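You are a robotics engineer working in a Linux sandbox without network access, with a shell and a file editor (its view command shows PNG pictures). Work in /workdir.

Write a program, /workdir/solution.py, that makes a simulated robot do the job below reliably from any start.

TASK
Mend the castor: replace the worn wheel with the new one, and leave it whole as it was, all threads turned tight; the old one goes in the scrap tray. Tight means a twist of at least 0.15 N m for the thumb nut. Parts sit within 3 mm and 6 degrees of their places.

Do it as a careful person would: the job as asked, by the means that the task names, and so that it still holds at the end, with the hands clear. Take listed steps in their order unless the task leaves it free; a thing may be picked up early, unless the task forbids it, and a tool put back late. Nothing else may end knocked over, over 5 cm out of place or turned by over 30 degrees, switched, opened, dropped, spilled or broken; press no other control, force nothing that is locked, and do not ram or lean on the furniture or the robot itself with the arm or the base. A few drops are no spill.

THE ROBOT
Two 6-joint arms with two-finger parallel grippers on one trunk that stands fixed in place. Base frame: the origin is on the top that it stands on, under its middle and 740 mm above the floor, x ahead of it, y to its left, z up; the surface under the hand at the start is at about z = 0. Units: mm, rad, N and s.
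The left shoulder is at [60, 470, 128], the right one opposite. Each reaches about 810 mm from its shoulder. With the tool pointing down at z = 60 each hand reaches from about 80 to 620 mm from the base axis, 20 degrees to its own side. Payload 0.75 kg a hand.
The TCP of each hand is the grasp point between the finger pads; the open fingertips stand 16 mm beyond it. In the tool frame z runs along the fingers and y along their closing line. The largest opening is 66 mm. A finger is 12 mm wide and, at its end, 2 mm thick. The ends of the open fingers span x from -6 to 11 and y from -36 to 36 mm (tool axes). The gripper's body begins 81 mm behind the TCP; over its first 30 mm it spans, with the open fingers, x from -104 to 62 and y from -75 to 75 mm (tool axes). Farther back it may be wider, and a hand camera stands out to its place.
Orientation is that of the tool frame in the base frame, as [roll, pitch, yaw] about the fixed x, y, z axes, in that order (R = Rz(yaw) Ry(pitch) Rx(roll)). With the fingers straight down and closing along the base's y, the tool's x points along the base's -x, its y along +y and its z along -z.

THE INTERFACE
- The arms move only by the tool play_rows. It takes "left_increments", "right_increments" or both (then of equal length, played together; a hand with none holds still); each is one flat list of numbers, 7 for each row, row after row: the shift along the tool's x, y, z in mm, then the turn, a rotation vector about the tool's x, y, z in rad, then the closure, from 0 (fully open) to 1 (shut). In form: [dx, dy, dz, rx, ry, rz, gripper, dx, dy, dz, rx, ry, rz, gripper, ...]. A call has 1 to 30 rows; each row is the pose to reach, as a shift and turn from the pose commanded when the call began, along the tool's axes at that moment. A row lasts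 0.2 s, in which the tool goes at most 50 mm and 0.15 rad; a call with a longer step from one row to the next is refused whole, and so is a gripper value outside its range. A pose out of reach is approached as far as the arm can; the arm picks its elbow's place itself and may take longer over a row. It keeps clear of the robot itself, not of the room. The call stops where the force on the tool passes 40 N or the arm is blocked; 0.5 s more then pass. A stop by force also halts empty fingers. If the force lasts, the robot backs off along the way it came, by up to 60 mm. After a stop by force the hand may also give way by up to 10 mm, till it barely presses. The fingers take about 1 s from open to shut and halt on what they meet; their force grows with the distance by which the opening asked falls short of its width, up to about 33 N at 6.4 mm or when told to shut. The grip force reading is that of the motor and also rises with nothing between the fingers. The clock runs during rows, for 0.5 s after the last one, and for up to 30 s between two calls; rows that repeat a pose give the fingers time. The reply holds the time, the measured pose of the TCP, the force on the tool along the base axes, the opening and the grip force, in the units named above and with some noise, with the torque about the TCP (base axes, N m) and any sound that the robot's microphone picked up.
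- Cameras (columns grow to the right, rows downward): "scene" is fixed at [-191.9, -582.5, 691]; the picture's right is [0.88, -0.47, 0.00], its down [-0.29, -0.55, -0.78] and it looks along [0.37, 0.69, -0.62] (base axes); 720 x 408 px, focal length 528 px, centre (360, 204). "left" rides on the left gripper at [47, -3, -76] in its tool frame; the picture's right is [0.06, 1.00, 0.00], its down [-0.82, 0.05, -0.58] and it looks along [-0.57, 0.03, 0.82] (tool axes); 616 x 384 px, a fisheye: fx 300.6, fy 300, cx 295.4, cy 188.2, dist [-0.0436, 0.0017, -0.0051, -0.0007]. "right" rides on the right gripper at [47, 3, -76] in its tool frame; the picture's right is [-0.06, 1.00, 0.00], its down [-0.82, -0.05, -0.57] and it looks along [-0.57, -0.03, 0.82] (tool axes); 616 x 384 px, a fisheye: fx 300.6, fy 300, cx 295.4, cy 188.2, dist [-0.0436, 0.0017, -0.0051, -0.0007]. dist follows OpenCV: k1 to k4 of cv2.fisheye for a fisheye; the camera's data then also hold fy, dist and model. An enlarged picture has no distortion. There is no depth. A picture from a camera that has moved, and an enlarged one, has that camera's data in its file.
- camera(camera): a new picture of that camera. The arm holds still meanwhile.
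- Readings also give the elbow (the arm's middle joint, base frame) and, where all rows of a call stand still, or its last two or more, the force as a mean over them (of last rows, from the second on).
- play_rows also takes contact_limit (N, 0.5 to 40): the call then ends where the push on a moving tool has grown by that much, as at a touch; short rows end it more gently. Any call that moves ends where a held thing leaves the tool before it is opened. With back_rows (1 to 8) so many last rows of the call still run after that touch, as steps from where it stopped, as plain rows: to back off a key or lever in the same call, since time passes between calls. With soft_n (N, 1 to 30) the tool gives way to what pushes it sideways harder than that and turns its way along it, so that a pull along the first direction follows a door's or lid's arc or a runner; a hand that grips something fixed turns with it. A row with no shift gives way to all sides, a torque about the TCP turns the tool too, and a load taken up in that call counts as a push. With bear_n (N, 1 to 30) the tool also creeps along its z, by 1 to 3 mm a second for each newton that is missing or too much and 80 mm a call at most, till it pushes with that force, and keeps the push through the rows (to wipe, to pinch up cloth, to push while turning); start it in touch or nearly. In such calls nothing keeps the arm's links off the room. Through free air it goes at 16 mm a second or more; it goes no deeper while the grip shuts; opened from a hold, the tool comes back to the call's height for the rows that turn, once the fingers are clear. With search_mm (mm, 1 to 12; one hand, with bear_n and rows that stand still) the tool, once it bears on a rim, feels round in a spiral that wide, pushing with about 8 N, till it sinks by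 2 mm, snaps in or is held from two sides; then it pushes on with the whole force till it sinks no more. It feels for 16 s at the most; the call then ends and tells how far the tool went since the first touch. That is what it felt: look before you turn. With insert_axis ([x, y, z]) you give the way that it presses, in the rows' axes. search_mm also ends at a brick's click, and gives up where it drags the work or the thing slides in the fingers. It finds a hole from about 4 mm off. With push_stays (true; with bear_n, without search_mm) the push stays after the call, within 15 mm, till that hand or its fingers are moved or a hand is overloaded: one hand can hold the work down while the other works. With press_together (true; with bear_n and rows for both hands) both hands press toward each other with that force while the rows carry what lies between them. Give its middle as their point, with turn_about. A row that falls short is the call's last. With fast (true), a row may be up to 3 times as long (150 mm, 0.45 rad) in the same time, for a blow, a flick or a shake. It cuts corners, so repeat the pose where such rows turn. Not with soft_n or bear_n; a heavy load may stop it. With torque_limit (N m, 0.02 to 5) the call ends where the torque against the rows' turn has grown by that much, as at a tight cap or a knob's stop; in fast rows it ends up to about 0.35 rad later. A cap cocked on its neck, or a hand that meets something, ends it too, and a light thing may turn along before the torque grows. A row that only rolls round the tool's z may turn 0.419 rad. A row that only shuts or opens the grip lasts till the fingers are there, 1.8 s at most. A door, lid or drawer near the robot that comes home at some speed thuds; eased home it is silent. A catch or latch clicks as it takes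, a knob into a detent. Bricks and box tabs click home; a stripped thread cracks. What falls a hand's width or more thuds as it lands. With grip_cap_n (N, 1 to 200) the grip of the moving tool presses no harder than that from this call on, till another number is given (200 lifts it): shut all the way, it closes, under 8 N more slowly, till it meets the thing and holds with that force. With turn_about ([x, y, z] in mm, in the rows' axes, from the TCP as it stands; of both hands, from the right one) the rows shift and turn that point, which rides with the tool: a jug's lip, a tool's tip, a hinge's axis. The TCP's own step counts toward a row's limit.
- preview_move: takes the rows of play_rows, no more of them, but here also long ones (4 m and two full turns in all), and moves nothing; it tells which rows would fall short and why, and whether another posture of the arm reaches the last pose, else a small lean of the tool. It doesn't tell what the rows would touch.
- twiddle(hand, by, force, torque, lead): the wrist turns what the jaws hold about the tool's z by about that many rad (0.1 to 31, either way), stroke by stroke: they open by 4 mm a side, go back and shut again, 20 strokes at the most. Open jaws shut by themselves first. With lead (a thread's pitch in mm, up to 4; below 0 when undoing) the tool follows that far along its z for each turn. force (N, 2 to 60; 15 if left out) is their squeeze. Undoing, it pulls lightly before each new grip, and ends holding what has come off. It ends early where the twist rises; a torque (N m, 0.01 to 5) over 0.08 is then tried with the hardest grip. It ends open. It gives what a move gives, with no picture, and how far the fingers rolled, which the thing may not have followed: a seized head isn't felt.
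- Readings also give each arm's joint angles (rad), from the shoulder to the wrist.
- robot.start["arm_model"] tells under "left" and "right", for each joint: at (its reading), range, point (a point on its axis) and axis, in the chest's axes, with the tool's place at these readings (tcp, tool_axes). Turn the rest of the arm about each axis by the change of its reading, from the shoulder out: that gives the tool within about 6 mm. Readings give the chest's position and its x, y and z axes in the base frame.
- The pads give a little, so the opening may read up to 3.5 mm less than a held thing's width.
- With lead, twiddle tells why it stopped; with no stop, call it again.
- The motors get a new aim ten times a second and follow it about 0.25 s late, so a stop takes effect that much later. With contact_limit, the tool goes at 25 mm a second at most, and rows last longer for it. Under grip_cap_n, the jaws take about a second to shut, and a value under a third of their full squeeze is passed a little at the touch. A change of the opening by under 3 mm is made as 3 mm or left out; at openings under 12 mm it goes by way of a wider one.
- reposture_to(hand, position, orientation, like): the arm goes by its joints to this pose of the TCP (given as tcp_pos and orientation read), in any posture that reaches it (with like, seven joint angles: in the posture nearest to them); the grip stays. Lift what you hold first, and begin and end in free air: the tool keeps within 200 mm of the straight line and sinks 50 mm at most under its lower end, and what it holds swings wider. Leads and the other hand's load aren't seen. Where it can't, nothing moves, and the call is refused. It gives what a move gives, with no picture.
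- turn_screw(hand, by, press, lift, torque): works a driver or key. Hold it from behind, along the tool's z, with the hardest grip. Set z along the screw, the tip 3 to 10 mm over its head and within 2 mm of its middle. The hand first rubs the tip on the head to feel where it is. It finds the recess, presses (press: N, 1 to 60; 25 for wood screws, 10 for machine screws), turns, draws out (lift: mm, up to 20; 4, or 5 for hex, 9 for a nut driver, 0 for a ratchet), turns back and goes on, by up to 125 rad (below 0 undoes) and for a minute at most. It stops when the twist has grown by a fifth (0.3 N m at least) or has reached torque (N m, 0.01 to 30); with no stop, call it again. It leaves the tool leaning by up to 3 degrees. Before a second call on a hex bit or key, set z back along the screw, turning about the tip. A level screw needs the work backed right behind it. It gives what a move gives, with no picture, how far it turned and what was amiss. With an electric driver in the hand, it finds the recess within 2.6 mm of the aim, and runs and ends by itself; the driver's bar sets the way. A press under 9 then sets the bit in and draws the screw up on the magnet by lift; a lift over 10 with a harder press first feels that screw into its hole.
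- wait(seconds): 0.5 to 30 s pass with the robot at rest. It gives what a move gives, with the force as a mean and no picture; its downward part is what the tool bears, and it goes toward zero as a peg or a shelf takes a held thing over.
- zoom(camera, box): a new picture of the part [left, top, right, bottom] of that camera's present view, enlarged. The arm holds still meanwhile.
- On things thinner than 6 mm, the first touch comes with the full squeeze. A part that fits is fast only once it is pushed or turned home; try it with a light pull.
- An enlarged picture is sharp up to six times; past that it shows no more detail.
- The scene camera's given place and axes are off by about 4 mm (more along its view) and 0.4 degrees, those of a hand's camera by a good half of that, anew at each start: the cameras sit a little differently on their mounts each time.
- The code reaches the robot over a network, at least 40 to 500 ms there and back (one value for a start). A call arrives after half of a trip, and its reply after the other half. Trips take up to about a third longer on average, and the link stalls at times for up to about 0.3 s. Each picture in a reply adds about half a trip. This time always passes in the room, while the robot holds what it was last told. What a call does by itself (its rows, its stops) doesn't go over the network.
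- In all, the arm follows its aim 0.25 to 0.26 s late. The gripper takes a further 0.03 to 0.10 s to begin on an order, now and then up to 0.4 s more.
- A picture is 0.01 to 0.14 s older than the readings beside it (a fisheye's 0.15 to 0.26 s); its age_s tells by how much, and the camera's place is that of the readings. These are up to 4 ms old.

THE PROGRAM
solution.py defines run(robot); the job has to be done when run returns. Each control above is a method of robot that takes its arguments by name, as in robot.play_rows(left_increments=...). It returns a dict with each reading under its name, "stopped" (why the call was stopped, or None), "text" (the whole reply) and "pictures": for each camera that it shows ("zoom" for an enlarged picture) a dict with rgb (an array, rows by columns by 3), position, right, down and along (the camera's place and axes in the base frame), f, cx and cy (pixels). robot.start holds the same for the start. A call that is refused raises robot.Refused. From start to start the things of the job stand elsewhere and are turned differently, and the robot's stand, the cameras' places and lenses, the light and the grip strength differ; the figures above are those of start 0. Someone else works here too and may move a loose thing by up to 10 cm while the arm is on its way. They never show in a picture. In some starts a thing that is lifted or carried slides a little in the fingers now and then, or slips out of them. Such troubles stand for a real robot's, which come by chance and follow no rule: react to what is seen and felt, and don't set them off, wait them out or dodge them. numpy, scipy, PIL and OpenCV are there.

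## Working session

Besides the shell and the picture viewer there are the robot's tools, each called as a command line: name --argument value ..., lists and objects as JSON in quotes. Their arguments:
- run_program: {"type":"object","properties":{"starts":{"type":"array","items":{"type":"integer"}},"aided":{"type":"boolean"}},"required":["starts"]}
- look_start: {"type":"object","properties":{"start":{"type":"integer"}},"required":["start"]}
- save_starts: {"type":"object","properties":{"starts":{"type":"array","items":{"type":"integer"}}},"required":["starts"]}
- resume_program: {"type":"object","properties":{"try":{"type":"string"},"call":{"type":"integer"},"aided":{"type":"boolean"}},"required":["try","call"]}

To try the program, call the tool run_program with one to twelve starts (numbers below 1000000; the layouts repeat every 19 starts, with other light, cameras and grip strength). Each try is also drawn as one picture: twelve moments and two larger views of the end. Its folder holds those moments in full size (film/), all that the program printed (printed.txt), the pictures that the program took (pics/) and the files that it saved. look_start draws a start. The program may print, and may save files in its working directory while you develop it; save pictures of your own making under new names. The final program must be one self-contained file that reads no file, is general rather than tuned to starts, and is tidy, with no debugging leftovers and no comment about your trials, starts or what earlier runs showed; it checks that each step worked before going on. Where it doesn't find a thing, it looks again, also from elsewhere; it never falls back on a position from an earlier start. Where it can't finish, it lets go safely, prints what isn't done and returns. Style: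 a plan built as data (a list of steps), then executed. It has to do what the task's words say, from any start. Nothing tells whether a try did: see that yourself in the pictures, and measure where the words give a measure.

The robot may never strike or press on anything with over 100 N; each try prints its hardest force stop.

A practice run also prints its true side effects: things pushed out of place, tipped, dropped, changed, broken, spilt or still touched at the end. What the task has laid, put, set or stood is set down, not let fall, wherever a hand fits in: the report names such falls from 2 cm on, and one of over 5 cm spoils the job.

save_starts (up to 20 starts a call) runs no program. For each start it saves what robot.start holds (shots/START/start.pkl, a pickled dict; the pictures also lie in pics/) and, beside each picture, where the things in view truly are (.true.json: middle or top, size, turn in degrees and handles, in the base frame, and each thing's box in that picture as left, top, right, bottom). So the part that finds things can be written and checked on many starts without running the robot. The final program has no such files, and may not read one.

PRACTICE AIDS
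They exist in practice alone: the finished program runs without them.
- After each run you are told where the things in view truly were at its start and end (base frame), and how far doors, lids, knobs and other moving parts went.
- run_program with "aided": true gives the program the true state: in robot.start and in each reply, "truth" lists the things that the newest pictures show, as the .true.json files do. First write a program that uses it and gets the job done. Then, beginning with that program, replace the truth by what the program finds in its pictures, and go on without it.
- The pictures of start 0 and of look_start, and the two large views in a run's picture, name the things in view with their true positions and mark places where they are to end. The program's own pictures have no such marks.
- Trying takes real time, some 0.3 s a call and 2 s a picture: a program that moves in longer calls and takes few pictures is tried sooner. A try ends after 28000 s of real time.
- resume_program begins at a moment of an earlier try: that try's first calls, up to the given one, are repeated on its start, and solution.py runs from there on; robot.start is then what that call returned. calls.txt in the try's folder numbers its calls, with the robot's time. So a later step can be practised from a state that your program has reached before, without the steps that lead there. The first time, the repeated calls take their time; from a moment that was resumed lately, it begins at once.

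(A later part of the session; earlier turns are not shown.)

```bash
cd /workdir && cat src/b.py
```

```text
# ---------------------------------------------------------------------------- pictures

class View:
    """A picture without distortion and the place of its camera."""

    def __init__(self, picture):
        self.focal = picture['f']
        self.centre = np.array([picture['cx'], picture['cy']])
        self.position = np.array(picture['position'], float)
        self.axes = Rotation.from_matrix(
            np.array([picture['right'], picture['down'], picture['along']], float).T).as_matrix()
        rgb = np.float32(picture['rgb'])
        pixels = cv2.GaussianBlur(rgb, (0, 0), 2)[::4, ::4].reshape(-1, 3)
        brightness = pixels.mean(1)
        saturation = np.ptp(pixels, axis=1) / (brightness + 1)
        plain = saturation <= max(.3, np.percentile(saturation, 10))
        plain &= brightness >= .6 * np.percentile(brightness[plain], 90)
        self.image = cv2.GaussianBlur(rgb / np.maximum(np.median(pixels[plain], 0), 1), (0, 0), 1)
        self.open = np.zeros(rgb.shape[:2], np.uint8)
        self.open[2:-2, 2:-2] = 1

    def project(self, points, position=None, axes=None):
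        own = ((points - (self.position if position is None else position))
               @ (self.axes if axes is None else axes))
        return self.centre + self.focal * own[..., :2] / np.maximum(own[..., 2:], 1.)

    def at_height(self, pixel, height):
        """The point at this height that the pixel shows."""
        ray = self.axes @ np.append((pixel - self.centre) / self.focal, 1)
        return self.position + ray * (height - self.position[2]) / min(ray[2], -1e-3)

    def hide(self, points, margin=0):
        """Leave out what a convex solid covers."""
        hull = cv2.convexHull(np.int32(self.project(points)))
        cv2.fillConvexPoly(self.open, hull, 0)
        if margin:
            cv2.polylines(self.open, [hull], True, 0, 2 * margin)

    def mask(self, colour):
        return colour.likeness(self.image) * self.open

    def colours(self, pixels):
        return cv2.remap(self.image, np.float32(pixels), None, cv2.INTER_LINEAR,
                         borderMode=cv2.BORDER_REPLICATE)

    def shows(self, pixels):
        return looked_up(self.open, pixels) > 0


def looked_up(image, pixels):
    columns, rows = np.moveaxis(np.int32(np.clip(pixels + .5, 0, np.array(image.shape[1::-1]) - 1)), -1, 0)
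    return image[rows, columns]


def best_stand(views, pattern, low, high):
    """The stand between two bounds at which a pattern fits the pictures best, and its score."""
    masks = [{colour: view.mask(colour) for _, colour, _ in pattern} for view in views]

    def scores(stands):
        total = np.zeros(len(stands))
        for points, colour, weight in pattern:
            shown = [looked_up(mask[colour], view.project(placed(points, stands)))
                     for view, mask in zip(views, masks)]
            total += weight * np.max(shown, 0).mean(1)
        return total

    steps = np.array([12., 12., .13])
    stands = grid(*[np.arange(a, b + step / 2, step) for a, b, step in zip(low, high, steps)])
    coarse = np.concatenate([scores(some) for some in np.array_split(stands, len(stands) // 4000 + 1)])
    nearby = grid(*[np.linspace(-1, 1, 7)] * 3) * steps
    stands = np.concatenate([stand + nearby for stand in stands[np.argsort(-coarse)[:6]]])
    fine = scores(stands)
    best = (fine > fine.max() - .02) & (abs(stands - stands[fine.argmax()]) < 2 * steps).all(1)
    return stands[best].mean(0), fine.max()


def outline_of(pixels):
    """Samples along the hull of some pixels: the two corners each lies between, it, and its normal."""
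    first = cv2.convexHull(np.float32(pixels), returnPoints=False)[:, 0]
    second = np.roll(first, -1)
    sides = pixels[second] - pixels[first]
    lengths = np.maximum(length(sides), 1e-6)
    run = np.append(0, np.cumsum(lengths))
    count = int(np.clip(run[-1] / 4, 24, 400))
    along = (np.arange(count) + .5) * run[-1] / count
    side = np.searchsorted(run, along) - 1
    samples = pixels[first[side]] + sides[side] * ((along - run[side]) / lengths[side])[:, None]
    normals = sides[side, ::-1] * [1, -1] / lengths[side, None]
    normals *= np.sign(np.sum(normals * (samples - pixels[first].mean(0)), 1))[:, None]
    return first[side], second[side], samples, normals


def edges_near(view, samples, normals, edge, reach):
    """For each sample of an outline: whether an edge crosses its normal, and where."""
    side = int(np.clip(np.ptp(samples, axis=0).max() / 8, 2, 4))
    offsets = np.arange(-reach - side - 1, reach + side + 2.)
    pixels = samples[:, None] + offsets[:, None] * normals[:, None]
    across = 1.5 * normals[:, None, ::-1] * [1, -1]
    colours = sum(view.colours(pixels + k * across) for k in (-1, 0, 1)) / 3
    slope = np.pad(edge.contrast(colours[:, :-2], colours[:, 2:]) / 2, ((0, 0), (1, 1)))
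    shown = view.shows(pixels)
    k = np.arange(side + 1, len(offsets) - side - 1)
    peaks = ((slope[:, k] >= slope[:, k - 1]) & (slope[:, k] > slope[:, k + 1]) & (slope[:, k] > .03)
             & edge.sides(colours[:, k - side], colours[:, k + side])
             & shown[:, k - side] & shown[:, k + side])
    score = peaks * slope[:, k] * np.exp(-.5 * (offsets[k] / reach) ** 2)
    best, rows = k[score.argmax(1)], np.arange(len(samples))
    before, peak, after = (slope[rows, best + step] for step in (-1, 0, 1))
    shift = np.clip(.5 * (before - after) / np.minimum(before - 2 * peak + after, -1e-9), -1, 1)
    return score.max(1) > 0, samples + (offsets[best] + shift)[:, None] * normals


def derivatives(function, values):
    base = function(values)
    return np.stack([(function(values + nudge) - base) / 1e-4 for nudge in np.eye(len(values)) * 1e-4], 1)


@dataclass
class Fit:
    values: np.ndarray
    covariance: np.ndarray
    support: float       # the share of the outlines that lies on edges of the picture


def fit_outlines(view, solids, project, expected, covariance, reaches, start=None, tolerance=1.5):
    """Adjust some values till the outlines of convex solids lie on the picture's edges.

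    project(values) gives the pixels of all the solids' corners. The edges are sought within
    each of the reaches in turn, and weighed against what was expected of the values.
    """
    values = np.array(expected if start is None else start, float)
    prior = np.linalg.inv(covariance)
    bounds = np.cumsum([0] + [len(points) for points, _ in solids])
    for reach in reaches:
        corners = project(values)
        matches = []
        for (_, edge), begin, end in zip(solids, bounds, bounds[1:]):
            first, second, samples, normals = outline_of(corners[begin:end])
            matches.append((first + begin, second + begin, *edges_near(view, samples, normals, edge, reach)))
        first, second, found, edges = (np.concatenate(column) for column in zip(*matches))
        first, second, edges = first[found], second[found], edges[found]

        def misses(pixels):
            side, to_edge = pixels[second] - pixels[first], edges - pixels[first]
            return (side[:, 0] * to_edge[:, 1] - side[:, 1] * to_edge[:, 0]) / np.maximum(length(side), 1e-6)

        miss = misses(corners)
        slopes = derivatives(lambda nudged: misses(project(nudged)), values)
        step = np.zeros(len(values))
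        for width in (4, 2, 1, 1, 1):
            scale = max(tolerance / 2, reach / 6) * width
            weights = (1 + ((miss + slopes @ step) / scale) ** 2) ** -2 / max(2, scale) ** 2
            information = prior + slopes.T @ (slopes * weights[:, None])
            step = -np.linalg.solve(information, slopes.T @ (weights * miss) + prior @ (values - expected))
        values = values + step
    return Fit(values, np.linalg.inv(information), np.sum(abs(miss + slopes @ step) < tolerance) / len(found))


def fit_stand(view, solids, stand, reach):
    """Refine the stand of a thing on the bench."""
    points = np.concatenate([points for points, _ in solids])
    pixels = int(np.ceil(reach * view.focal / length(view.position - at_height(stand, 0))))
    return fit_outlines(view, solids, lambda values: view.project(placed(points, values)), stand,
                        np.diag([reach, reach, .15]) ** 2, (pixels + 3, pixels // 2 + 3, 3), tolerance=2.)


def best_shift(view, solids, shifts, costs):
    """The shift of some solids that lays their outlines on edges best, for what it costs."""
    totals, count = 0, 0
    for points, edge in solids:
        first, second, samples, normals = (column[::2] for column in outline_of(view.project(points)))
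        ends = view.project(points[first])
        pixels = view.project((points[first] + points[second]) / 2 + shifts[:, None])
        pixels += samples - (ends + view.project(points[second])) / 2
        inner, outer = view.colours(pixels - 2 * normals), view.colours(pixels + 2 * normals)
        strengths = np.minimum(edge.contrast(inner, outer) / .3, 1) * edge.sides(inner, outer)
        totals, count = totals + np.where(view.shows(pixels), strengths, .3).sum(1), count + len(samples)
    return shifts[np.argmax(totals / count - costs)]


def fit_part(view, part, place, spread, hinge=(0., 1., 0.), tilt=1e-3):
    """Refine a part's place and its tilt about a level hinge.

    spread tells how far off it may be across the hinge, along the hinge and in height.
    """
    middle = UP * part.height / 2
    points = np.concatenate([points for points, _ in part.solids]) - middle
    axes = np.stack([np.cross(hinge, UP), hinge, UP], 1)
    covariance = np.diag([0, 0, 0, tilt ** 2])
    covariance[:3, :3] = axes @ np.diag(spread) ** 2 @ axes.T
    scale = view.focal / length(view.position - place)
    steps = np.maximum(np.array([2, 2, 5]) / scale, np.array(spread) / 5)
    shifts = grid(*[np.arange(-n, n + 1) for n in np.round(2.4 * np.array(spread) / steps)]) * steps
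    shift = best_shift(view, [(corners + place, edge) for corners, edge in part.solids], shifts @ axes.T,
                       .02 * length(shifts / spread) ** 2)

    def project(values):
        return view.project((points @ about(hinge, values[3]).T + middle) + values[:3])

    return fit_outlines(view, part.solids, project, np.append(place, 0), covariance, (5, 4, 3),
                        np.append(place + shift, 0), tolerance=max(1.2, .6 * scale))


def sightings(view, part, supports):
    """Fits of the part to every blot of its colour that is of about its size.

    supports(point) gives the heights at which a part could rest at that spot of the bench.
    """
    mask = cv2.morphologyEx(np.uint8(view.mask(part.colour) > .5), cv2.MORPH_OPEN, np.ones((3, 3)))
    _, _, stats, middles = cv2.connectedComponentsWithStats(mask)
    points = part.outline
    fits = []
    for area, middle in zip(stats[1:, cv2.CC_STAT_AREA], middles[1:]):
        for height, holds in supports:
            place = at_height(view.at_height(middle, height + points[:, 2].mean()), height)
            if area > 15 and holds(place):
                share = area / max(1, cv2.contourArea(cv2.convexHull(np.float32(view.project(points + place)))))
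                if .3 < share < 2.2:
                    fits.append(fit_part(view, part, place, (6, 6, 1.5)))
    return fits
```

```bash
cd /workdir && cat src/c.py
```

```text
# ---------------------------------------------------------------------------- the arms

class Setback(Exception):
    """A step went wrong, in a way after which it may be tried again."""


class Chain:
    """The kinematics of an arm with a shoulder, an elbow and a wrist of three joints."""

    JOINTS = [0, 1, 3, 4, 5, 6]
    INWARD_SWING = 1.34      # the shoulder turns no farther towards the trunk

    def __init__(self, model, chest):
        self.rest, self.range, self.points, axes = (
            np.array(model[key], float)[self.JOINTS] for key in ('at', 'range', 'point', 'axis'))
        self.range[0, 1] = self.INWARD_SWING
        self.points += chest
        self.axes = axes / length(axes)[:, None]
        self.tcp = np.array(model['tcp']) + chest
        self.tool = Rotation.from_matrix(np.array(model['tool_axes']).T).as_matrix()
        self.shoulder, elbow, wrist = self.points[[1, 2, 4]]
        self.upper_arm, self.forearm = elbow - self.shoulder, wrist - elbow
        self.wrist = self.tool.T @ (wrist - self.tcp)
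        self.span = length(self.upper_arm) + length(self.forearm)

    def forward(self, joints):
        """The TCP and the tool's axes."""
        axes, shift = np.eye(3), np.zeros(3)
        for axis, point, angle in zip(self.axes, self.points, np.moveaxis(joints - self.rest, -1, 0)):
            pivot = axes @ point + shift
            axes = axes @ about(axis, angle)
            shift = pivot - axes @ point
        return axes @ self.tcp + shift, axes @ self.tool

    def inverse(self, tcp, axes):
        """The joints with the elbow up, and how much of the arm's span is left over."""
        swing, pitch, _, twist, bend, roll = self.axes
        reach = tcp + axes @ self.wrist - self.shoulder
        upper, fore = length(self.upper_arm), length(self.forearm)
        base = angle_between(self.upper_arm + self.forearm, reach, swing)
        elbow = (np.arccos(np.clip((length(reach) ** 2 - upper ** 2 - fore ** 2) / (2 * upper * fore), -1, 1))
                 - angle_between(self.upper_arm, self.forearm, pitch))
        shoulder = angle_between(self.upper_arm + about(pitch, elbow) @ self.forearm,
                                 turned(about(swing, -base), reach), pitch)
        hand = about(pitch, -shoulder - elbow) @ about(swing, -base) @ axes @ self.tool.T
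        bent = np.arccos(np.clip(hand @ roll @ twist, -1, 1)) - angle_between(twist, roll, bend)
        twisted = angle_between(about(bend, bent) @ roll, hand @ roll, twist)
        rolled = angle_between(bend, about(bend, -bent) @ about(twist, -twisted) @ hand @ bend, roll)
        joints = np.stack([base, shoulder, elbow, twisted, bent, rolled], -1)
        return wrapped(joints + self.rest), self.span - length(reach)


class Link:
    """The calls to the robot, its newest readings and the sounds that it has heard."""

    def __init__(self, robot):
        self.robot = robot
        self.readings = robot.start
        self.sounds = []

    def call(self, name, **arguments):
        reply = getattr(self.robot, name)(**arguments)
        if 'left_tcp_pos' in reply:
            self.readings = reply
        self.sounds += [line for line in reply['text'].splitlines() if line.startswith('heard')]
        return reply

    def heard(self, sound):
        return any(sound in line for line in self.sounds)


def eased(steps):
    """Shares of a way that begins and ends gently and nowhere goes faster than that many steps would."""
    count = int(np.ceil(steps)) + 2
    speeds = np.minimum(np.minimum(np.arange(1, count + 1), np.arange(count, 0, -1)), 2)
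    return np.cumsum(speeds) / speeds.sum()


class Arm:
    """An arm with its hand and camera. A pose is the pinch point and the tool's axes.

    The readings are off by the joints' offsets, the camera's turn and shift on its mount, and the
    shift of the jig from where the scene camera saw it. Pictures of the jig tell these errors.
    """

    ERRORS = np.r_[.03, .02, .03, .06, .05, .07, [.007] * 3, [2.5] * 3, 20, 20, 4]
    DRIFT = np.r_[[.0004] * 3, [.001] * 3, [0] * 6, [.3] * 3]
    FRICTION = np.array([2, 3, 4.5, 1.5, 2.5, 1.5]) * 1e-3   # how far each joint trails its aim,
    FRICTION_BY_REACH = np.array([0, 2.2e-5, 0, 0, 0, 0])    # and how much more for each mm of reach
    LEAST_MOVE = np.array([.6, 2.5, 1, .6, .6, .6]) * 1e-3   # a joint doesn't turn back for less
    ROW_TURN = .135
    NEAR_VIEW = [150, 0, 450, 300]
    WIDE_VIEW = [100, 0, 500, 320]

    def __init__(self, link, side):
        self.link, self.side = link, side
        start = link.robot.start
        self.chain = Chain(start['arm_model'][side], np.array(start['chest position']))
        self.errors = np.zeros(len(self.ERRORS))
        self.covariance = np.diag(self.ERRORS ** 2)
        self.aim = self.joints
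        self.heading = np.zeros(6)   # the way in which each joint turned last
        self.pushing = False
        self.closure = 0.
        self.held = None         # the part in the fingers
        self.hold = None         # its place from the pinch point, in the tool's axes
        self.lean = 0.           # the lean at which it is level

    # ---- readings

    def read(self, name):
        return np.array(self.link.readings[f'{self.side}_{name}'], float)

    @property
    def read_pose(self):
        return self.read('tcp_pos'), Rotation.from_euler('xyz', self.read('orientation')).as_matrix()

    @property
    def joints(self):
        return self.chain.inverse(*self.read_pose)[0]

    @property
    def opening(self):
        return float(self.read('gripper_width'))

    @property
    def pose(self):
        return self.pose_at(self.joints, self.errors)

    @property
    def load(self):
        """The place of the part in the fingers."""
        point, axes = self.pose
        return point + axes @ self.hold

    @property
    def wrist_twist(self):
        """The torque on the last joint against a clockwise turn."""
        return -self.read('moment') @ self.read_pose[1][:, 2]

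    def yaw(self, near):
        """The hand's turn about the upright, within half a turn of a given one."""
        across = self.pose[1][:, 1]
        return near + wrapped(np.arctan2(-across[0], across[1]) - near)

    def pose_at(self, joints, errors):
        tcp, axes = self.chain.forward(joints + errors[:6])
        return tcp + axes @ PINCH + errors[12:], axes

    def solve(self, point, axes):
        """The joint readings for a pose, and by about how many mm it is within reach."""
        joints, spare = self.chain.inverse(point - self.errors[12:] - axes @ PINCH, axes)
        joints = wrapped(joints - self.errors[:6])
        play = np.minimum(joints - self.chain.range[:, 0], self.chain.range[:, 1] - joints)
        return joints, np.minimum(spare - 10, (play * [400, 200, 200, 100, 100, 100]).min(-1) - 5)

    def grips(self, part):
        return abs(self.opening - (2 * part.radius - .6)) < 2.6

    # ---- moves

    def play(self, rows, **options):
        """Play rows of shifts and turns. Returns whether the robot stopped them."""
        rows = np.c_[rows, np.full(len(rows), self.closure)]
        reply = self.link.call('play_rows', **{f'{self.side}_increments': rows.ravel().tolist()}, **options)
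        tcp, axes = self.chain.forward(self.aim)
        self.aim = self.chain.inverse(tcp + axes @ rows[-1, :3], axes @ rotation(rows[-1, 3:6]))[0]
        stopped = bool(reply['stopped']) or 'out of reach' in reply['text']
        if stopped or 'bear_n' in options:
            self.aim, self.heading = self.joints, np.zeros(6)
        if self.held and not self.grips(self.held):
            part, self.held = self.held, None
            raise Setback(f'the {part.name} is no longer in the fingers')
        if stopped and not options:
            raise Setback(f'the {self.side} hand was stopped on its way')
        return stopped

    def lead(self, joints):
        """How far the aim has to be ahead of the joints to overcome their friction."""
        reach = apart(self.chain.forward(joints)[0], self.chain.shoulder)
        return self.heading * (self.FRICTION + reach * self.FRICTION_BY_REACH)

    def follow(self, path, touching=False, **options):
        """Go along a path of joint readings. In touch with something, the arm keeps its push."""
        passed, aims = self.joints, [self.aim]
        for joints in [*path, path[-1]]:
            moved = abs(joints - passed) > self.LEAST_MOVE
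            self.heading = np.where(moved, np.sign(joints - passed), self.heading)
            passed = np.where(moved, joints, passed)
            aim = joints + self.lead(joints)
            tcps, turns = self.chain.forward(np.array([aims[-1], aim]))
            rows = 1 + int(max(length(tcps[1] - tcps[0]) / 48, length(rotation_vector(turns[0].T @ turns[1])) / .146))
            aims += list(np.linspace(aims[-1], aim, rows + 1)[1:])
        self.pushing = touching
        for some in np.array_split(np.array(aims[1:]), (len(aims) - 2) // 22 + 1):
            tcp, axes = self.chain.forward(self.aim)
            tcps, turns = self.chain.forward(some)
            if self.play(np.c_[(tcps - tcp) @ axes, rotation_vector(axes.T @ turns)], **options):
                return True
        if not touching:
            self.aim = self.joints + self.lead(self.joints)
        return False

    def line(self, start, end, step):
        """The joint readings along the straight way between two poses."""
        turn = rotation_vector(end[1] @ start[1].T)
        steps = max(length(end[0] - start[0]) / step, length(turn) / self.ROW_TURN * 2)
        shares = eased(steps) if steps > 1 else np.ones(1)
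        return self.solve(start[0] + np.outer(shares, end[0] - start[0]),
                          rotation(np.outer(shares, turn)) @ start[1])[0]

    def route(self, point, axes, height, step):
        """The joint readings along a way that rises to a height, crosses there and comes down."""
        here, own_axes = self.pose
        begin, end = (at_height(place, max(place[2], height)) for place in (here, point))
        first, last = self.solve(begin, own_axes)[0], self.solve(end, axes)[0]
        points, turns = self.pose_at(first + np.outer(np.linspace(0, 1, 21), last - first), self.errors)
        pace = np.maximum(length(np.diff(points, axis=0)) / step,
                          length(rotation_vector(turns[1:] @ turns[:-1].swapaxes(1, 2))) / self.ROW_TURN)
        shares = eased(20 * pace.max())
        points, turns = self.pose_at(first + np.outer(shares, last - first), self.errors)
        points[:, 2] = begin[2] + shares * (end[2] - begin[2])
        return np.r_[self.line((here, own_axes), (begin, own_axes), step), self.solve(points, turns)[0],
                     self.line((end, axes), (point, axes), step)]

    def glide(self, point, axes=None, step=10., **options):
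        here = self.pose
        return self.follow(self.line(here, (point, here[1] if axes is None else axes), step), **options)

    def trim(self, point):
        """Swing the hand about its wrist, where there is little friction, till it is over a place."""
        here, axes = self.pose
        lever = axes @ (PINCH - self.chain.wrist)
        turn = np.cross(lever, at_height(point, here[2]) - here) / (lever @ lever)
        self.glide(here + np.cross(turn, lever), rotation(turn) @ axes)

    def settle(self, point, axes, step=10., within=.8):
        """Go to a pose in free air and work off what the joints' friction leaves of the way."""
        for attempt in range(7):
            here, own_axes = self.pose
            if attempt > 1 and length(here - point) > 8:
                raise Setback(f'the {self.side} hand does not get to its place')
            if (abs(here[2] - point[2]) > 1 + within or apart(here, point) > 2 + within
                    or length(rotation_vector(axes @ own_axes.T)) > .025):
                self.glide(point, axes, step)
            elif apart(here, point) > within:
                self.trim(point)
            else:
                return

    def twist(self, start, end, yaws, lean, **options):
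        """Turn about the upright through the pinch point, from one yaw to the other."""
        turn = yaws[1] - yaws[0]
        if lean == 0:
            shares = eased(abs(turn) / .4)
            return self.play(np.outer(shares, [0, 0, start[2] - end[2], 0, 0, -turn]), **options)
        shares = eased(abs(turn) / self.ROW_TURN)
        path, _ = self.solve(start + np.outer(shares, end - start), attitude(yaws[0] + shares * turn, lean))
        return self.follow(path, touching=self.closure == 1, **options)

    def feel_in(self):
        """Bear down lightly and feel round for the way in."""
        self.play(np.zeros((5, 6)), bear_n=4, search_mm=4, insert_axis=(-self.pose[1][2]).tolist())

    def shut(self):
        self.closure = 1.
        self.play(np.zeros((1, 6)))

    def open(self, opening):
        """Stop pushing, then open the fingers."""
        self.held = None
        if self.pushing:
            self.follow([self.joints])
        self.closure = max(0., 1 - opening / WIDEST)
        self.play(np.zeros((1, 6)))

    # ---- the camera

    def picture(self, box):
        """A picture, and a function that gives its camera's place and axes for some errors."""
        view = View(self.link.call('zoom', camera=self.side, box=box)['pictures']['zoom'])
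        joints, (tcp, axes) = self.joints, self.read_pose
        offset, turn = axes.T @ (view.position - tcp) - PINCH, axes.T @ view.axes

        def camera(errors):
            point, axes = self.pose_at(joints, errors)
            return point + axes @ (offset + errors[9:12]), axes @ rotation(errors[6:9]) @ turn

        view.position, view.axes = camera(self.errors)
        return view, camera

    def look(self, box=NEAR_VIEW, jig=None, search=False):
        """A picture with the fingers left out. With the jig's stand, the errors are fitted to it first."""
        view, camera = self.picture(box)
        if jig is not None:
            self.align(view, camera, jig, search)
            view.position, view.axes = camera(self.errors)
        point, axes = self.pose
        for finger in fingers(self.opening):
            view.hide(point + (finger - PINCH) @ axes.T, margin=3)
        return view

    def align(self, view, camera, jig, search):
        """Fit the errors to the outlines of the jig and of the fingertips."""
        joints = self.joints
        corners = placed(np.concatenate([points for points, _ in JIG_SOLIDS]), jig)
        tips = [] if self.held else fingertips(self.opening)

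        def project(errors):
            point, axes = self.pose_at(joints, errors)
            points = np.concatenate([corners] + [point + (tip - PINCH) @ axes.T for tip in tips])
            return view.project(points, *camera(errors))

        covariance = self.covariance + np.diag(self.DRIFT ** 2)
        start, reaches = self.errors, (10, 5, 3)
        if search:
            stand, score = best_stand([view], JIG_PATTERN, jig - [84, 84, .26], jig + [84, 84, .26])
            if score < .5:
                raise Setback(f'the {self.side} camera does not show the jig')
            plate = JIG_SOLIDS[0][0]
            miss = (view.project(placed(plate, stand)) - view.project(placed(plate, jig))).ravel()
            slopes = derivatives(lambda errors: project(errors)[:len(plate)].ravel(), self.errors)
            start = start + covariance @ slopes.T @ np.linalg.solve(
                slopes @ covariance @ slopes.T + 100 * np.eye(len(miss)), miss)
            reaches = (30, 20, 12, 6, 3)
        fit = fit_outlines(view, JIG_SOLIDS + [(tip, FINGER_EDGE) for tip in tips], project,
                           self.errors, covariance, reaches, start)
        if fit.support > .12:
            self.errors, self.covariance = fit.values, fit.covariance
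        elif search:
            raise Setback(f'the jig is not clear in the {self.side} camera')
```

```bash
cd /workdir && cat src/d.py
```

```text
# ---------------------------------------------------------------------------- the bench

TRAVEL_HEIGHT = 135.     # of the pinch point; clears the castor and the tray
REST_HEIGHT = 300.       # clears the leaflet as well
LEANS = (0, .15, .3, .45, .6)
FREE_SPOT = None         # stands for any free place on the bench


@dataclass
class Grasp:
    arm: Arm
    place: np.ndarray
    lean: float
    yaw: float
    cost: float

    @property
    def axes(self):
        return attitude(self.yaw, self.lean)


class Bench:
    """Where things are, and how a hand can get at them."""

    def __init__(self):
        self.jig = self.tray = self.leaflet = None
        self.places = {}         # where each part was last
        self.unsure = set()      # the parts that may have left that place

    def axle(self, height):
        return at_height(self.jig, height)

    def on_axle(self, place):
        return apart(place, self.jig) < 8

    def in_tray(self, place):
        return self.tray is not None and (abs(seen_from(place, self.tray)[:2]) < TRAY[1, :2] - 8).all()

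    def on_plate(self, place):
        return box_distance(seen_from(at_height(place, 1), self.jig), *PLATE) < 0

    def clearance(self, points, place=None):
        """The distance of points from all things but those at or under the given place."""
        own = seen_from(points, self.jig)
        posts = ROBOT_POSTS + [(self.jig, 29, NEW_WHEEL.seat), (self.jig, 4, AXLE_TOP)]
        posts += [(bolt, 6, 10) for bolt in placed(np.c_[BOLTS, np.zeros(len(BOLTS))], self.jig)]
        posts += [(where, part.radius, where[2] + part.height)
                  for part, where in self.places.items() if part not in self.unsure]
        distances = [post_distance(points, *post) for post in posts
                     if place is None or apart(post[0], place) > 10]
        distances += [box_distance(own, *PILLAR), box_distance(own, *STEM),
                      leaflet_distance(points, self.leaflet)]
        if self.tray is not None:
            distances.append(tray_distance(points, self.tray))
        if place is None or not self.on_plate(place):
            distances.append(box_distance(own, *PLATE))
        return np.min(distances, 0)

    def room(self, arm, part, place, axes):
        """For each attitude of the hand: the mm that it has to spare, in reach and clearance, at a part."""
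        pinch = pinch_for(part, place, axes)
        above = np.maximum(pinch, [-np.inf, -np.inf, TRAVEL_HEIGHT])
        return np.min([arm.solve(pinch, axes)[1], arm.solve(above, axes)[1],
                       self.clearance(hand_points(part.opening, pinch, axes), place).min(-1)], 0)

    def grasp(self, arm, part, place, lean, wanted=12):
        """The best yaw for a part at a place. Its cost is infinite where the hand has no room."""
        yaws = np.arange(-21, 21) * .15
        room = self.room(arm, part, place, attitude(yaws, lean))
        costs = np.where(room < 0, np.inf, 25 * lean + 2 * abs(yaws) + 2 * np.maximum(0, wanted - room))
        return Grasp(arm, place, lean, yaws[costs.argmin()], costs.min())

    def parking(self, arm, part, lean):
        """The grasp that lays a part on a free spot near the jig."""
        spots = self.axle(0) + grid(np.arange(-200, 251, 25), np.arange(-350, 351, 25), [0])
        gaps = [self.clearance(spots + 3 * UP), box_distance(seen_from(spots + 3 * UP, self.tray), *TRAY)]
        gaps += [apart(spots, place) - other.radius - 20 for other, place in self.places.items() if other is not part]
        gap = np.min(gaps, 0) - part.radius
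        costs = .1 * apart(spots, self.jig) + np.maximum(0, 40 - gap)
        axes = attitude(np.arange(-3, 3, .3), lean)
        reach = arm.solve(spots[:, None] + 20 * UP, axes)[1].max(1)
        usable = np.nonzero((spots[:, 0] > 70) & (gap > 15) & (reach > 5))[0]
        best = Grasp(arm, None, lean, 0, np.inf)
        for index in usable[np.argsort(costs[usable])]:
            if costs[index] + 25 * lean > best.cost:
                break
            grasp = self.grasp(arm, part, spots[index], lean, wanted=20)
            grasp.cost += costs[index]
            best = min(best, grasp, key=lambda option: option.cost)
        return best

    def strokes(self, arm, lean):
        """The widest range of yaws through which this hand can turn the nut."""
        yaws = np.arange(-62, 63) * .08
        good = self.room(arm, NUT, self.axle(NUT.seat), attitude(yaws, lean)) > 3
        runs = [run for run in np.split(yaws[good], np.nonzero(np.diff(yaws[good]) > .1)[0] + 1) if len(run)]
        if not runs:
            return 0., 0.
        run = max(runs, key=lambda run: min(np.ptp(run), 4.4) - .01 * abs(run).min())
        half = min(np.ptp(run), 4.4) / 2
        middle = np.clip(0, run[0] + half, run[-1] - half)
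        return middle - half, middle + half

    def sight(self, view, part):
        """Note where the picture shows the part. Returns whether it does."""
        def in_view(place):
            return ((WORK_AREA[0] < place[:2]).all() and (place[:2] < WORK_AREA[1]).all()
                    and leaflet_distance(np.linspace(view.position, place, 100), self.leaflet).min() > 0)

        def free(place):
            return in_view(place) and self.clearance(place + UP * 12) > part.radius / 3

        supports = [(0, lambda place: free(place) and not self.on_plate(place) and not self.in_tray(place)),
                    (TRAY_FLOOR, self.in_tray),
                    (PLATE[1, 2], lambda place: free(place) and self.on_plate(place))]
        supports += [(height, self.on_axle) for height in (part.seat, part.seat + 8, AXLE_TOP)]
        self.unsure.add(part)
        fits = [fit for fit in sightings(view, part, supports) if fit.support > .6]
        if fits:
            self.places[part] = max(fits, key=lambda fit: fit.support).values[:3]
            self.unsure.discard(part)
        return bool(fits)


def agreement(view, pattern, stand):
    """The share of a pattern's points in view that show what they should."""
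    right = []
    for points, colour, weight in pattern:
        pixels = view.project(placed(points, stand))
        right += list((looked_up(view.mask(colour), pixels[view.shows(pixels)]) > .5) == (weight > 0))
    return np.mean(right) if right else 1.


# ---------------------------------------------------------------------------- the job

class Job:
    """The steps of the job. Each checks its result and can be taken up again after a setback."""

    TIGHT = .3           # the twist that the nut is given: twice what it must have

    def __init__(self, robot):
        self.link = Link(robot)
        self.arms = [Arm(self.link, side) for side in ('left', 'right')]
        self.bench = Bench()
        self.busy = list(self.arms)      # the arms that are not at rest
        self.nut_height = NUT.seat       # as counted from its turns

    # ---- getting about

    def rest(self, arm):
        if arm in self.busy:
            point = np.array([230., 380. * np.sign(arm.chain.shoulder[1]), REST_HEIGHT])
            self.cross(arm, point, attitude(0, 0))
            self.busy.remove(arm)

    def cross(self, arm, point, axes):
        """Go to a pose by the lowest way that keeps clear of the leaflet."""
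        def room(route):
            points, turns = arm.pose_at(route, arm.errors)
            clearance = leaflet_distance(hand_points(arm.opening, points, turns), self.bench.leaflet).min()
            return min(20, clearance, arm.solve(points, turns)[1].min() + 20)

        heights = [REST_HEIGHT] if self.bench.leaflet is None else np.linspace(TRAVEL_HEIGHT, REST_HEIGHT, 4)
        routes = [arm.route(point, axes, height, 18 if arm.held else 32) for height in heights]
        arm.follow(routes[0] if len(routes) == 1 else max(routes, key=lambda route: round(room(route) / 4)))

    def hover(self, arm, place, axes, height=TRAVEL_HEIGHT):
        """Bring a hand over a place, with the other one out of the way."""
        for other in self.arms:
            if other is not arm:
                self.rest(other)
        self.busy = [arm]
        self.cross(arm, at_height(place, height), axes)

    def lift(self, arm):
        point, _ = arm.pose
        if point[2] < TRAVEL_HEIGHT - 8:
            arm.glide(at_height(point, TRAVEL_HEIGHT), step=6 if arm.held else 12)

    def choose(self, part, places, arms=None, leans=LEANS, wanted=12):
        """The grasp at the first place, by a hand and at a lean that suit all the places."""
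        best, least = None, np.inf
        for lean in leans:
            for arm in arms or self.arms:
                grasps, cost = [], 5 * (arm not in self.busy)
                for place in places:
                    if cost < least:
                        grasps.append(self.bench.parking(arm, part, lean) if place is FREE_SPOT
                                      else self.bench.grasp(arm, part, place, lean, wanted))
                        cost += grasps[-1].cost
                if cost < least:
                    best, least = grasps[0], cost
        if best is None:
            raise Setback(f'no hand has room for the {part.name}')
        return best

    # ---- finding things

    def scene(self):
        return View(self.link.call('camera', camera='scene')['pictures']['scene'])

    def lookouts(self):
        """Pictures of the bench from one place after another."""
        yield self.scene()
        for arm in self.arms:
            self.rest(arm)
        scene = self.scene()
        yield scene
        size = np.array(scene.open.shape[::-1])
        for pixel in scene.project(grid([110, 300], [0, 260, -260], [0])):
            corner = np.int32(np.clip(pixel - size / 5, 0, size * .6))
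            box = np.r_[corner, corner + size * .4].astype(int).tolist()
            yield View(self.link.call('zoom', camera='scene', box=box)['pictures']['zoom'])
        for across in (70, 280):
            for arm in self.arms:
                side = np.sign(arm.chain.shoulder[1])
                point = np.array([250., across * side, REST_HEIGHT])
                for yaw in side * np.array([1.4, 0, -1.5, -3.]):
                    if not arm.held and arm.solve(point, attitude(yaw, 0))[1] > 0:
                        self.hover(arm, point, attitude(yaw, 0), REST_HEIGHT)
                        yield arm.look(Arm.WIDE_VIEW)

    def find_stand(self, name, pattern, solids, turn, least):
        for view in self.lookouts():
            stand, score = best_stand([view], pattern, [*WORK_AREA[0], -turn], [*WORK_AREA[1], turn])
            if score > least:
                return fit_stand(view, solids, stand, 12).values
        raise Setback(f'the {name} is nowhere to be seen')

    def find_tray(self):
        if self.bench.tray is None:
            self.bench.tray = self.find_stand('scrap tray', TRAY_PATTERN, TRAY_SOLIDS, np.pi / 2, .66)
        return at_height(self.bench.tray, TRAY_FLOOR)

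    def find_leaflet(self):
        jig, views = self.bench.jig, []
        for view in self.lookouts():
            view.hide(placed(np.r_[grid(*PLATE.T), ring(30, 105)], jig))
            view.hide(placed(grid(*TRAY.T), self.bench.tray), margin=3)
            views.append(view)
            stand, score = best_stand(views[-2:], LEAFLET_PATTERN, [*(jig[:2] + [90, -250]), -.7],
                                      [*(jig[:2] + [330, 350]), .7])
            if score > .6:
                return stand
        raise Setback('the leaflet is nowhere to be seen')

    def find(self, part):
        """The place of a part; it is sought first if it may have moved."""
        bench = self.bench
        if part in bench.unsure and not any(bench.sight(view, part) for view in self.near_and_far()):
            if part.colour is not DARK or not bench.on_axle(bench.places[part]):
                raise Setback(f'the {part.name} is nowhere to be seen')
            bench.unsure.discard(part)       # it doesn't show on the dark castor; the fingers will tell
        return bench.places[part]

    def near_and_far(self):
        for arm in self.busy:
            yield arm.look(Arm.WIDE_VIEW)
        yield from self.lookouts()

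    def confirm(self, arm, part, place, within):
        """Check in a picture that the part is at a place, and note just where."""
        view = arm.look(jig=self.bench.jig if self.bench.on_axle(place) else None)
        fit = fit_part(view, part, place, (3, 3, 3 if self.bench.on_axle(place) else 1.5))
        if fit.support > .6:
            self.bench.places[part] = fit.values[:3]
            self.bench.unsure.discard(part)
        elif not self.bench.sight(view, part):
            raise Setback(f'the {part.name} is not in view')
        if length(self.bench.places[part] - place) > within:
            raise Setback(f'the {part.name} is not where it was expected')
        return self.bench.places[part]

    # ---- handling parts

    def fetch(self, part, *targets):
        """Have the part in a hand that can also bring it to the targets. Returns that arm."""
        for arm in self.arms:
            if arm.held is part:
                return arm
        place = self.find(part)
        grasp = self.choose(part, [place, *targets])
        arm, axes, on_axle = grasp.arm, grasp.axes, self.bench.on_axle(place)
        self.hover(arm, place, axes)
        arm.open(part.opening)
        for gap in (None, 14):
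            if gap:
                arm.settle(pinch_for(part, place, axes) + UP * (part.height - part.tips + gap), axes, 16, 1.5)
            if on_axle:
                arm.look(jig=self.bench.jig)
            else:
                place = self.confirm(arm, part, place, within=15)
        pinch = pinch_for(part, place, axes)
        arm.settle(pinch + UP * (part.height - part.tips + 6), axes, within=1.5)
        arm.settle(pinch, axes, step=4, within=1.)
        arm.shut()
        self.bench.unsure.add(part)
        if not arm.grips(part):
            raise Setback(f'the fingers have not got the {part.name}')
        self.take_hold(arm, part, place, grasp.lean)
        return arm

    def take_hold(self, arm, part, place, lean):
        point, axes = arm.pose
        arm.held, arm.lean, arm.hold = part, lean, axes.T @ (place - point) * [1, 0, 1]
        self.bench.unsure.add(part)
        self.lift(arm)

    def check_hold(self, arm, view):
        """See how the part sits in the fingers now."""
        part, (point, axes) = arm.held, arm.pose
        hinge = axes[:, 1] * [1, 1, 0] / length(axes[:2, 1])
        fits = [fit_part(view, part, arm.load, spread, hinge, tilt=.05) for spread in ((1.5, .7, 1), (5, 1, 5))]
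        fit = fits[1] if fits[1].support > fits[0].support + .1 else fits[0]
        if fit.support > .25:
            middle = UP * part.height / 2
            arm.hold = axes.T @ (fit.values[:3] + middle - about(hinge, fit.values[3]) @ middle - point)

    def bring(self, arm, place, axes):
        """The pinch point that brings the part in the fingers to a place."""
        return place - axes @ arm.hold

    def set_down(self, arm, place, axes):
        """Lower the part in the fingers on to the bench or the tray's floor, and leave it there."""
        part, point = arm.held, self.bring(arm, place, axes)
        self.bench.places[part] = place
        arm.glide(point + 48 * UP, axes, step=14)
        arm.glide(point - 4 * UP, axes, step=5, touching=True, contact_limit=14)
        if arm.load[2] > place[2] + 5:
            raise Setback(f'something is in the way of the {part.name}')
        self.let_go(arm, place, within=15)

    def let_go(self, arm, place, within):
        part = arm.held
        arm.open(part.opening)
        self.lift(arm)
        self.confirm(arm, part, place, within)

    def put_aside(self, arm):
        grasp = self.choose(arm.held, [FREE_SPOT], [arm], [arm.lean])
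        self.hover(arm, grasp.place, grasp.axes)
        self.check_hold(arm, arm.look())
        self.set_down(arm, grasp.place, grasp.axes)

    def slide_on(self, arm, axes, depth):
        """Lower the part in the fingers down the axle, till its place is at a height."""
        part, bench = arm.held, self.bench
        self.check_hold(arm, arm.look(jig=bench.jig))
        arm.settle(self.bring(arm, bench.axle(AXLE_TOP + 11), axes), axes, step=6, within=1.5)
        self.check_hold(arm, arm.look(jig=bench.jig))
        arm.settle(self.bring(arm, bench.axle(AXLE_TOP + 4), axes), axes, step=4, within=.5)
        while arm.load[2] > depth + 1.5:
            height = max(arm.load[2] - 9, depth - 2)
            arm.glide(self.bring(arm, bench.axle(height), arm.pose[1]), step=3, touching=True)
            reached = arm.load[2]
            if reached > max(height + 3.5, depth + 1.5):
                arm.feel_in()
                if arm.load[2] > reached - 1.5:
                    break
        if arm.load[2] > depth + 3.5:
            raise Setback(f'the {part.name} does not go on the axle')

    # ---- turning the nut

    def nut_turner(self, then_aside):
        """The hand, the lean and the range of yaws that turn the nut best."""
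        options = [(arm, lean, self.bench.strokes(arm, lean)) for arm in self.arms for lean in LEANS]
        options.sort(key=lambda option: 3 * option[1] - np.ptp(option[2]) - .2 * (option[0] in self.busy))
        for arm, lean, yaws in options:
            if np.ptp(yaws) > .6 and not (then_aside and self.bench.parking(arm, NUT, lean).cost > 80):
                return arm, lean, yaws
        raise Setback('no hand has room to turn the nut')

    def nut_pinch(self, lean):
        return pinch_for(NUT, self.bench.axle(min(self.nut_height, THREAD_TOP)), attitude(0, lean))

    def grip_nut(self, arm, yaw, lean):
        arm.settle(self.nut_pinch(lean), attitude(yaw, lean), step=5, within=1.)
        arm.shut()
        if not arm.grips(NUT):
            self.bench.unsure.add(NUT)
            raise Setback('the fingers have not got the nut')

    def work_nut(self, arm, lean, yaws, **options):
        """Turn the nut stroke by stroke from the first yaw to the second.

        After each stroke, still holding the nut, yield where it was gripped and whether it stopped the hand.
        """
        self.hover(arm, self.bench.jig, attitude(yaws[0], lean))
        arm.open(NUT.opening)
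        self.confirm(arm, NUT, self.bench.axle(min(self.nut_height, THREAD_TOP)), within=8)
        rise = (yaws[1] - yaws[0]) * PITCH / (2 * np.pi)
        for _ in range(int(10 * PITCH / abs(rise))):
            self.grip_nut(arm, yaws[0], lean)
            gripped = at_height(self.bench.jig, arm.pose[0][2])
            stopped = arm.twist(gripped, gripped + UP * (rise - 1), yaws, lean, **options)
            share = (arm.yaw(np.mean(yaws)) - yaws[0]) / (yaws[1] - yaws[0])
            self.nut_height = max(self.nut_height + share * rise, NUT.seat)
            yield gripped, stopped
            if arm.pose[0][2] > gripped[2] + 2 or arm.pushing and self.nut_height > THREAD_TOP - PITCH:
                arm.glide(gripped - 2 * UP, step=5)
            self.swing_back(arm, yaws, lean)
        raise Setback('the nut turns on and on')

    def swing_back(self, arm, yaws, lean):
        point = self.nut_pinch(lean)
        arm.open(NUT.opening)
        arm.twist(point, point, (arm.yaw(np.mean(yaws)), yaws[0]), lean)

    def nip_up(self, arm, yaws, lean):
        """Grip the nut anew and turn it on in small steps. Returns the greatest twist that it took."""
        self.swing_back(arm, yaws, lean)
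        friction = abs(arm.wrist_twist)
        self.grip_nut(arm, yaws[0], lean)
        greatest = 0
        for yaw in np.arange(yaws[0] - .1, max(yaws[1], yaws[0] - 1.6), -.1):
            arm.follow([arm.solve(self.nut_pinch(lean), attitude(yaw, lean))[0]], touching=True)
            greatest = max(greatest, (arm.wrist_twist - friction) / np.cos(lean))
            if greatest > self.TIGHT:
                break
        return greatest

    # ---- the steps

    def survey(self):
        """Find the things, then learn from the jig where each hand truly is."""
        bench = self.bench
        for arm in self.arms:
            self.rest(arm)
        bench.jig = self.find_stand('jig', JIG_PATTERN, JIG_SOLIDS, np.pi, .75)
        self.find_tray()
        bench.leaflet = self.find_leaflet()
        bench.places = {part: bench.axle(part.seat) for part in (CAP, NUT, SPACER, WORN_WHEEL)}
        bench.unsure = {NEW_WHEEL}
        self.find(NEW_WHEEL)
        for arm in self.arms:
            axes = self.choose(CAP, [bench.axle(165)], [arm], wanted=30).axes
            self.hover(arm, bench.jig, axes, 180)
            arm.look(jig=bench.jig, search=True)
            self.hover(arm, bench.jig, axes)
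            self.confirm(arm, CAP, bench.axle(CAP.seat), within=5)
        bench.places[CAP] = bench.axle(CAP.seat)

    def take_off(self, part):
        """Take a part off the axle and lay it on the bench."""
        if any(arm.held is part for arm in self.arms) or self.bench.on_axle(self.find(part)):
            self.put_aside(self.fetch(part, FREE_SPOT))

    def undo_nut(self):
        """Turn the nut till a light pull takes it off the axle. Ends with it in the fingers."""
        if any(arm.held for arm in self.arms) or not self.bench.on_axle(self.find(NUT)):
            return
        arm, lean, yaws = self.nut_turner(then_aside=True)
        for gripped, _ in self.work_nut(arm, lean, yaws):
            if self.nut_height > THREAD_TOP - PITCH / 2 or arm.pose[0][2] > gripped[2] + 3:
                arm.glide(gripped + 10 * UP, step=3, touching=True)
                risen = arm.pose[0][2] - gripped[2]
                if not arm.grips(NUT):
                    raise Setback('the fingers have slid off the nut')
                if risen > 5.5:
                    return self.take_hold(arm, NUT, self.bench.axle(THREAD_TOP + risen), lean)

    def scrap(self, part):
        """Lay a part in the scrap tray."""
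        bench = self.bench
        place = self.find_tray()
        if not any(arm.held for arm in self.arms) and bench.in_tray(self.find(part)):
            return
        arm = self.fetch(part, place)
        axes = self.choose(part, [place], [arm], [arm.lean], wanted=25).axes
        self.hover(arm, place, axes)
        view = arm.look(Arm.WIDE_VIEW)
        self.check_hold(arm, view)
        view.hide(part.outline + arm.load, margin=6)
        if agreement(view, TRAY_PATTERN, bench.tray) < .85:
            bench.tray = None
            raise Setback('the tray is not where it was')
        self.set_down(arm, place, axes)

    def fit(self, part):
        """Slide a part on to the axle: the nut as far as its thread, the others to their seats."""
        bench = self.bench
        seat = bench.axle(THREAD_TOP if part is NUT else part.seat)
        if not any(arm.held for arm in self.arms) and length(self.find(part) - seat) < 6:
            return
        arm = self.fetch(part, seat)
        axes = self.choose(part, [seat], [arm], [arm.lean]).axes
        self.hover(arm, seat, axes)
        self.link.sounds.clear()
        self.slide_on(arm, axes, seat[2])
        bench.places[part] = seat
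        if part is NUT:
            self.nut_height = THREAD_TOP
        self.let_go(arm, seat, within=6)

    def tighten_nut(self):
        """Run the nut down its thread and turn it tight."""
        if not self.bench.on_axle(self.find(NUT)):
            self.fit(NUT)
        arm, lean, yaws = self.nut_turner(then_aside=False)
        for _, stopped in self.work_nut(arm, lean, yaws[::-1], torque_limit=.13):
            if stopped and self.nip_up(arm, yaws[::-1], lean) > .7 * self.TIGHT:
                break
        arm.open(NUT.opening)
        self.lift(arm)
        if self.nut_height > NUT.seat + 2.5:
            raise Setback('the nut binds before it is down')
        self.confirm(arm, NUT, self.bench.axle(NUT.seat), within=8)

    def press_cap(self):
        """Press on the cap with the fingertips till it has snapped home."""
        self.fit(CAP)
        seat = self.bench.axle(CAP.seat)
        grasp = self.choose(CAP, [seat])
        arm, axes = grasp.arm, grasp.axes
        self.hover(arm, seat, axes)
        arm.look(jig=self.bench.jig)
        arm.open(13)
        point = seat + UP * (CAP.height + tips_below(axes))
        arm.settle(point + 8 * UP, axes, within=1.2)
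        for depth in range(0, 31, 5):
            arm.follow([arm.solve(point - depth * UP, axes)[0]], touching=True)
            if depth >= 15 and self.link.heard('snap'):
                break
        self.lift(arm)
        arm.open(WIDEST)
        self.confirm(arm, CAP, seat, within=6)
        if not self.link.heard('snap'):
            raise Setback('the cap does not snap home')

    def withdraw(self):
        for arm in self.arms:
            self.rest(arm)

    # ---- after a setback

    def recover(self):
        """Bring the hands up, and let go of whatever is not meant to be carried."""
        for arm in self.busy:
            if not arm.held and arm.closure == 1:
                arm.open(min(WIDEST, arm.opening + 16))
            self.lift(arm)

    def give_up(self):
        """Lay down what is held and take the hands away."""
        self.recover()
        for arm in self.arms:
            if arm.held:
                self.put_aside(arm)
        self.withdraw()


# ---------------------------------------------------------------------------- the plan

@dataclass(frozen=True)
class Step:
    title: str
    action: Callable
    arguments: tuple = ()
    tries: int = 6


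PLAN = [
    Step('find the things', Job.survey, tries=3),
    Step('take off the cap', Job.take_off, (CAP,)),
    Step('undo the thumb nut', Job.undo_nut),
    Step('lay the thumb nut aside', Job.take_off, (NUT,)),
    Step('take off the spacer', Job.take_off, (SPACER,)),
    Step('put the worn wheel in the scrap tray', Job.scrap, (WORN_WHEEL,)),
    Step('fit the new wheel', Job.fit, (NEW_WHEEL,)),
    Step('fit the spacer', Job.fit, (SPACER,)),
    Step('put the thumb nut on the axle', Job.fit, (NUT,)),
    Step('turn the thumb nut tight', Job.tighten_nut),
    Step('put the cap on', Job.fit, (CAP,)),
    Step('press the cap home', Job.press_cap),
    Step('take the hands clear', Job.withdraw),
]


def attempt(job, step):
    """Try a step till it works. Returns whether it did."""
    for tried in range(step.tries):
        try:
            if tried:
                job.recover()
            step.action(job, *step.arguments)
            return True
        except (Setback, job.link.robot.Refused) as setback:
            print(f'Setback ({step.title}): {setback}')
    return False


def run(robot):
    job = Job(robot)
    for index, step in enumerate(PLAN):
        if not attempt(job, step):
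            attempt(job, Step('let go', Job.give_up, tries=3))
            print('Not done: ' + '; '.join(left.title for left in PLAN[index:]))
            return
        print(f'Done: {step.title}')
```

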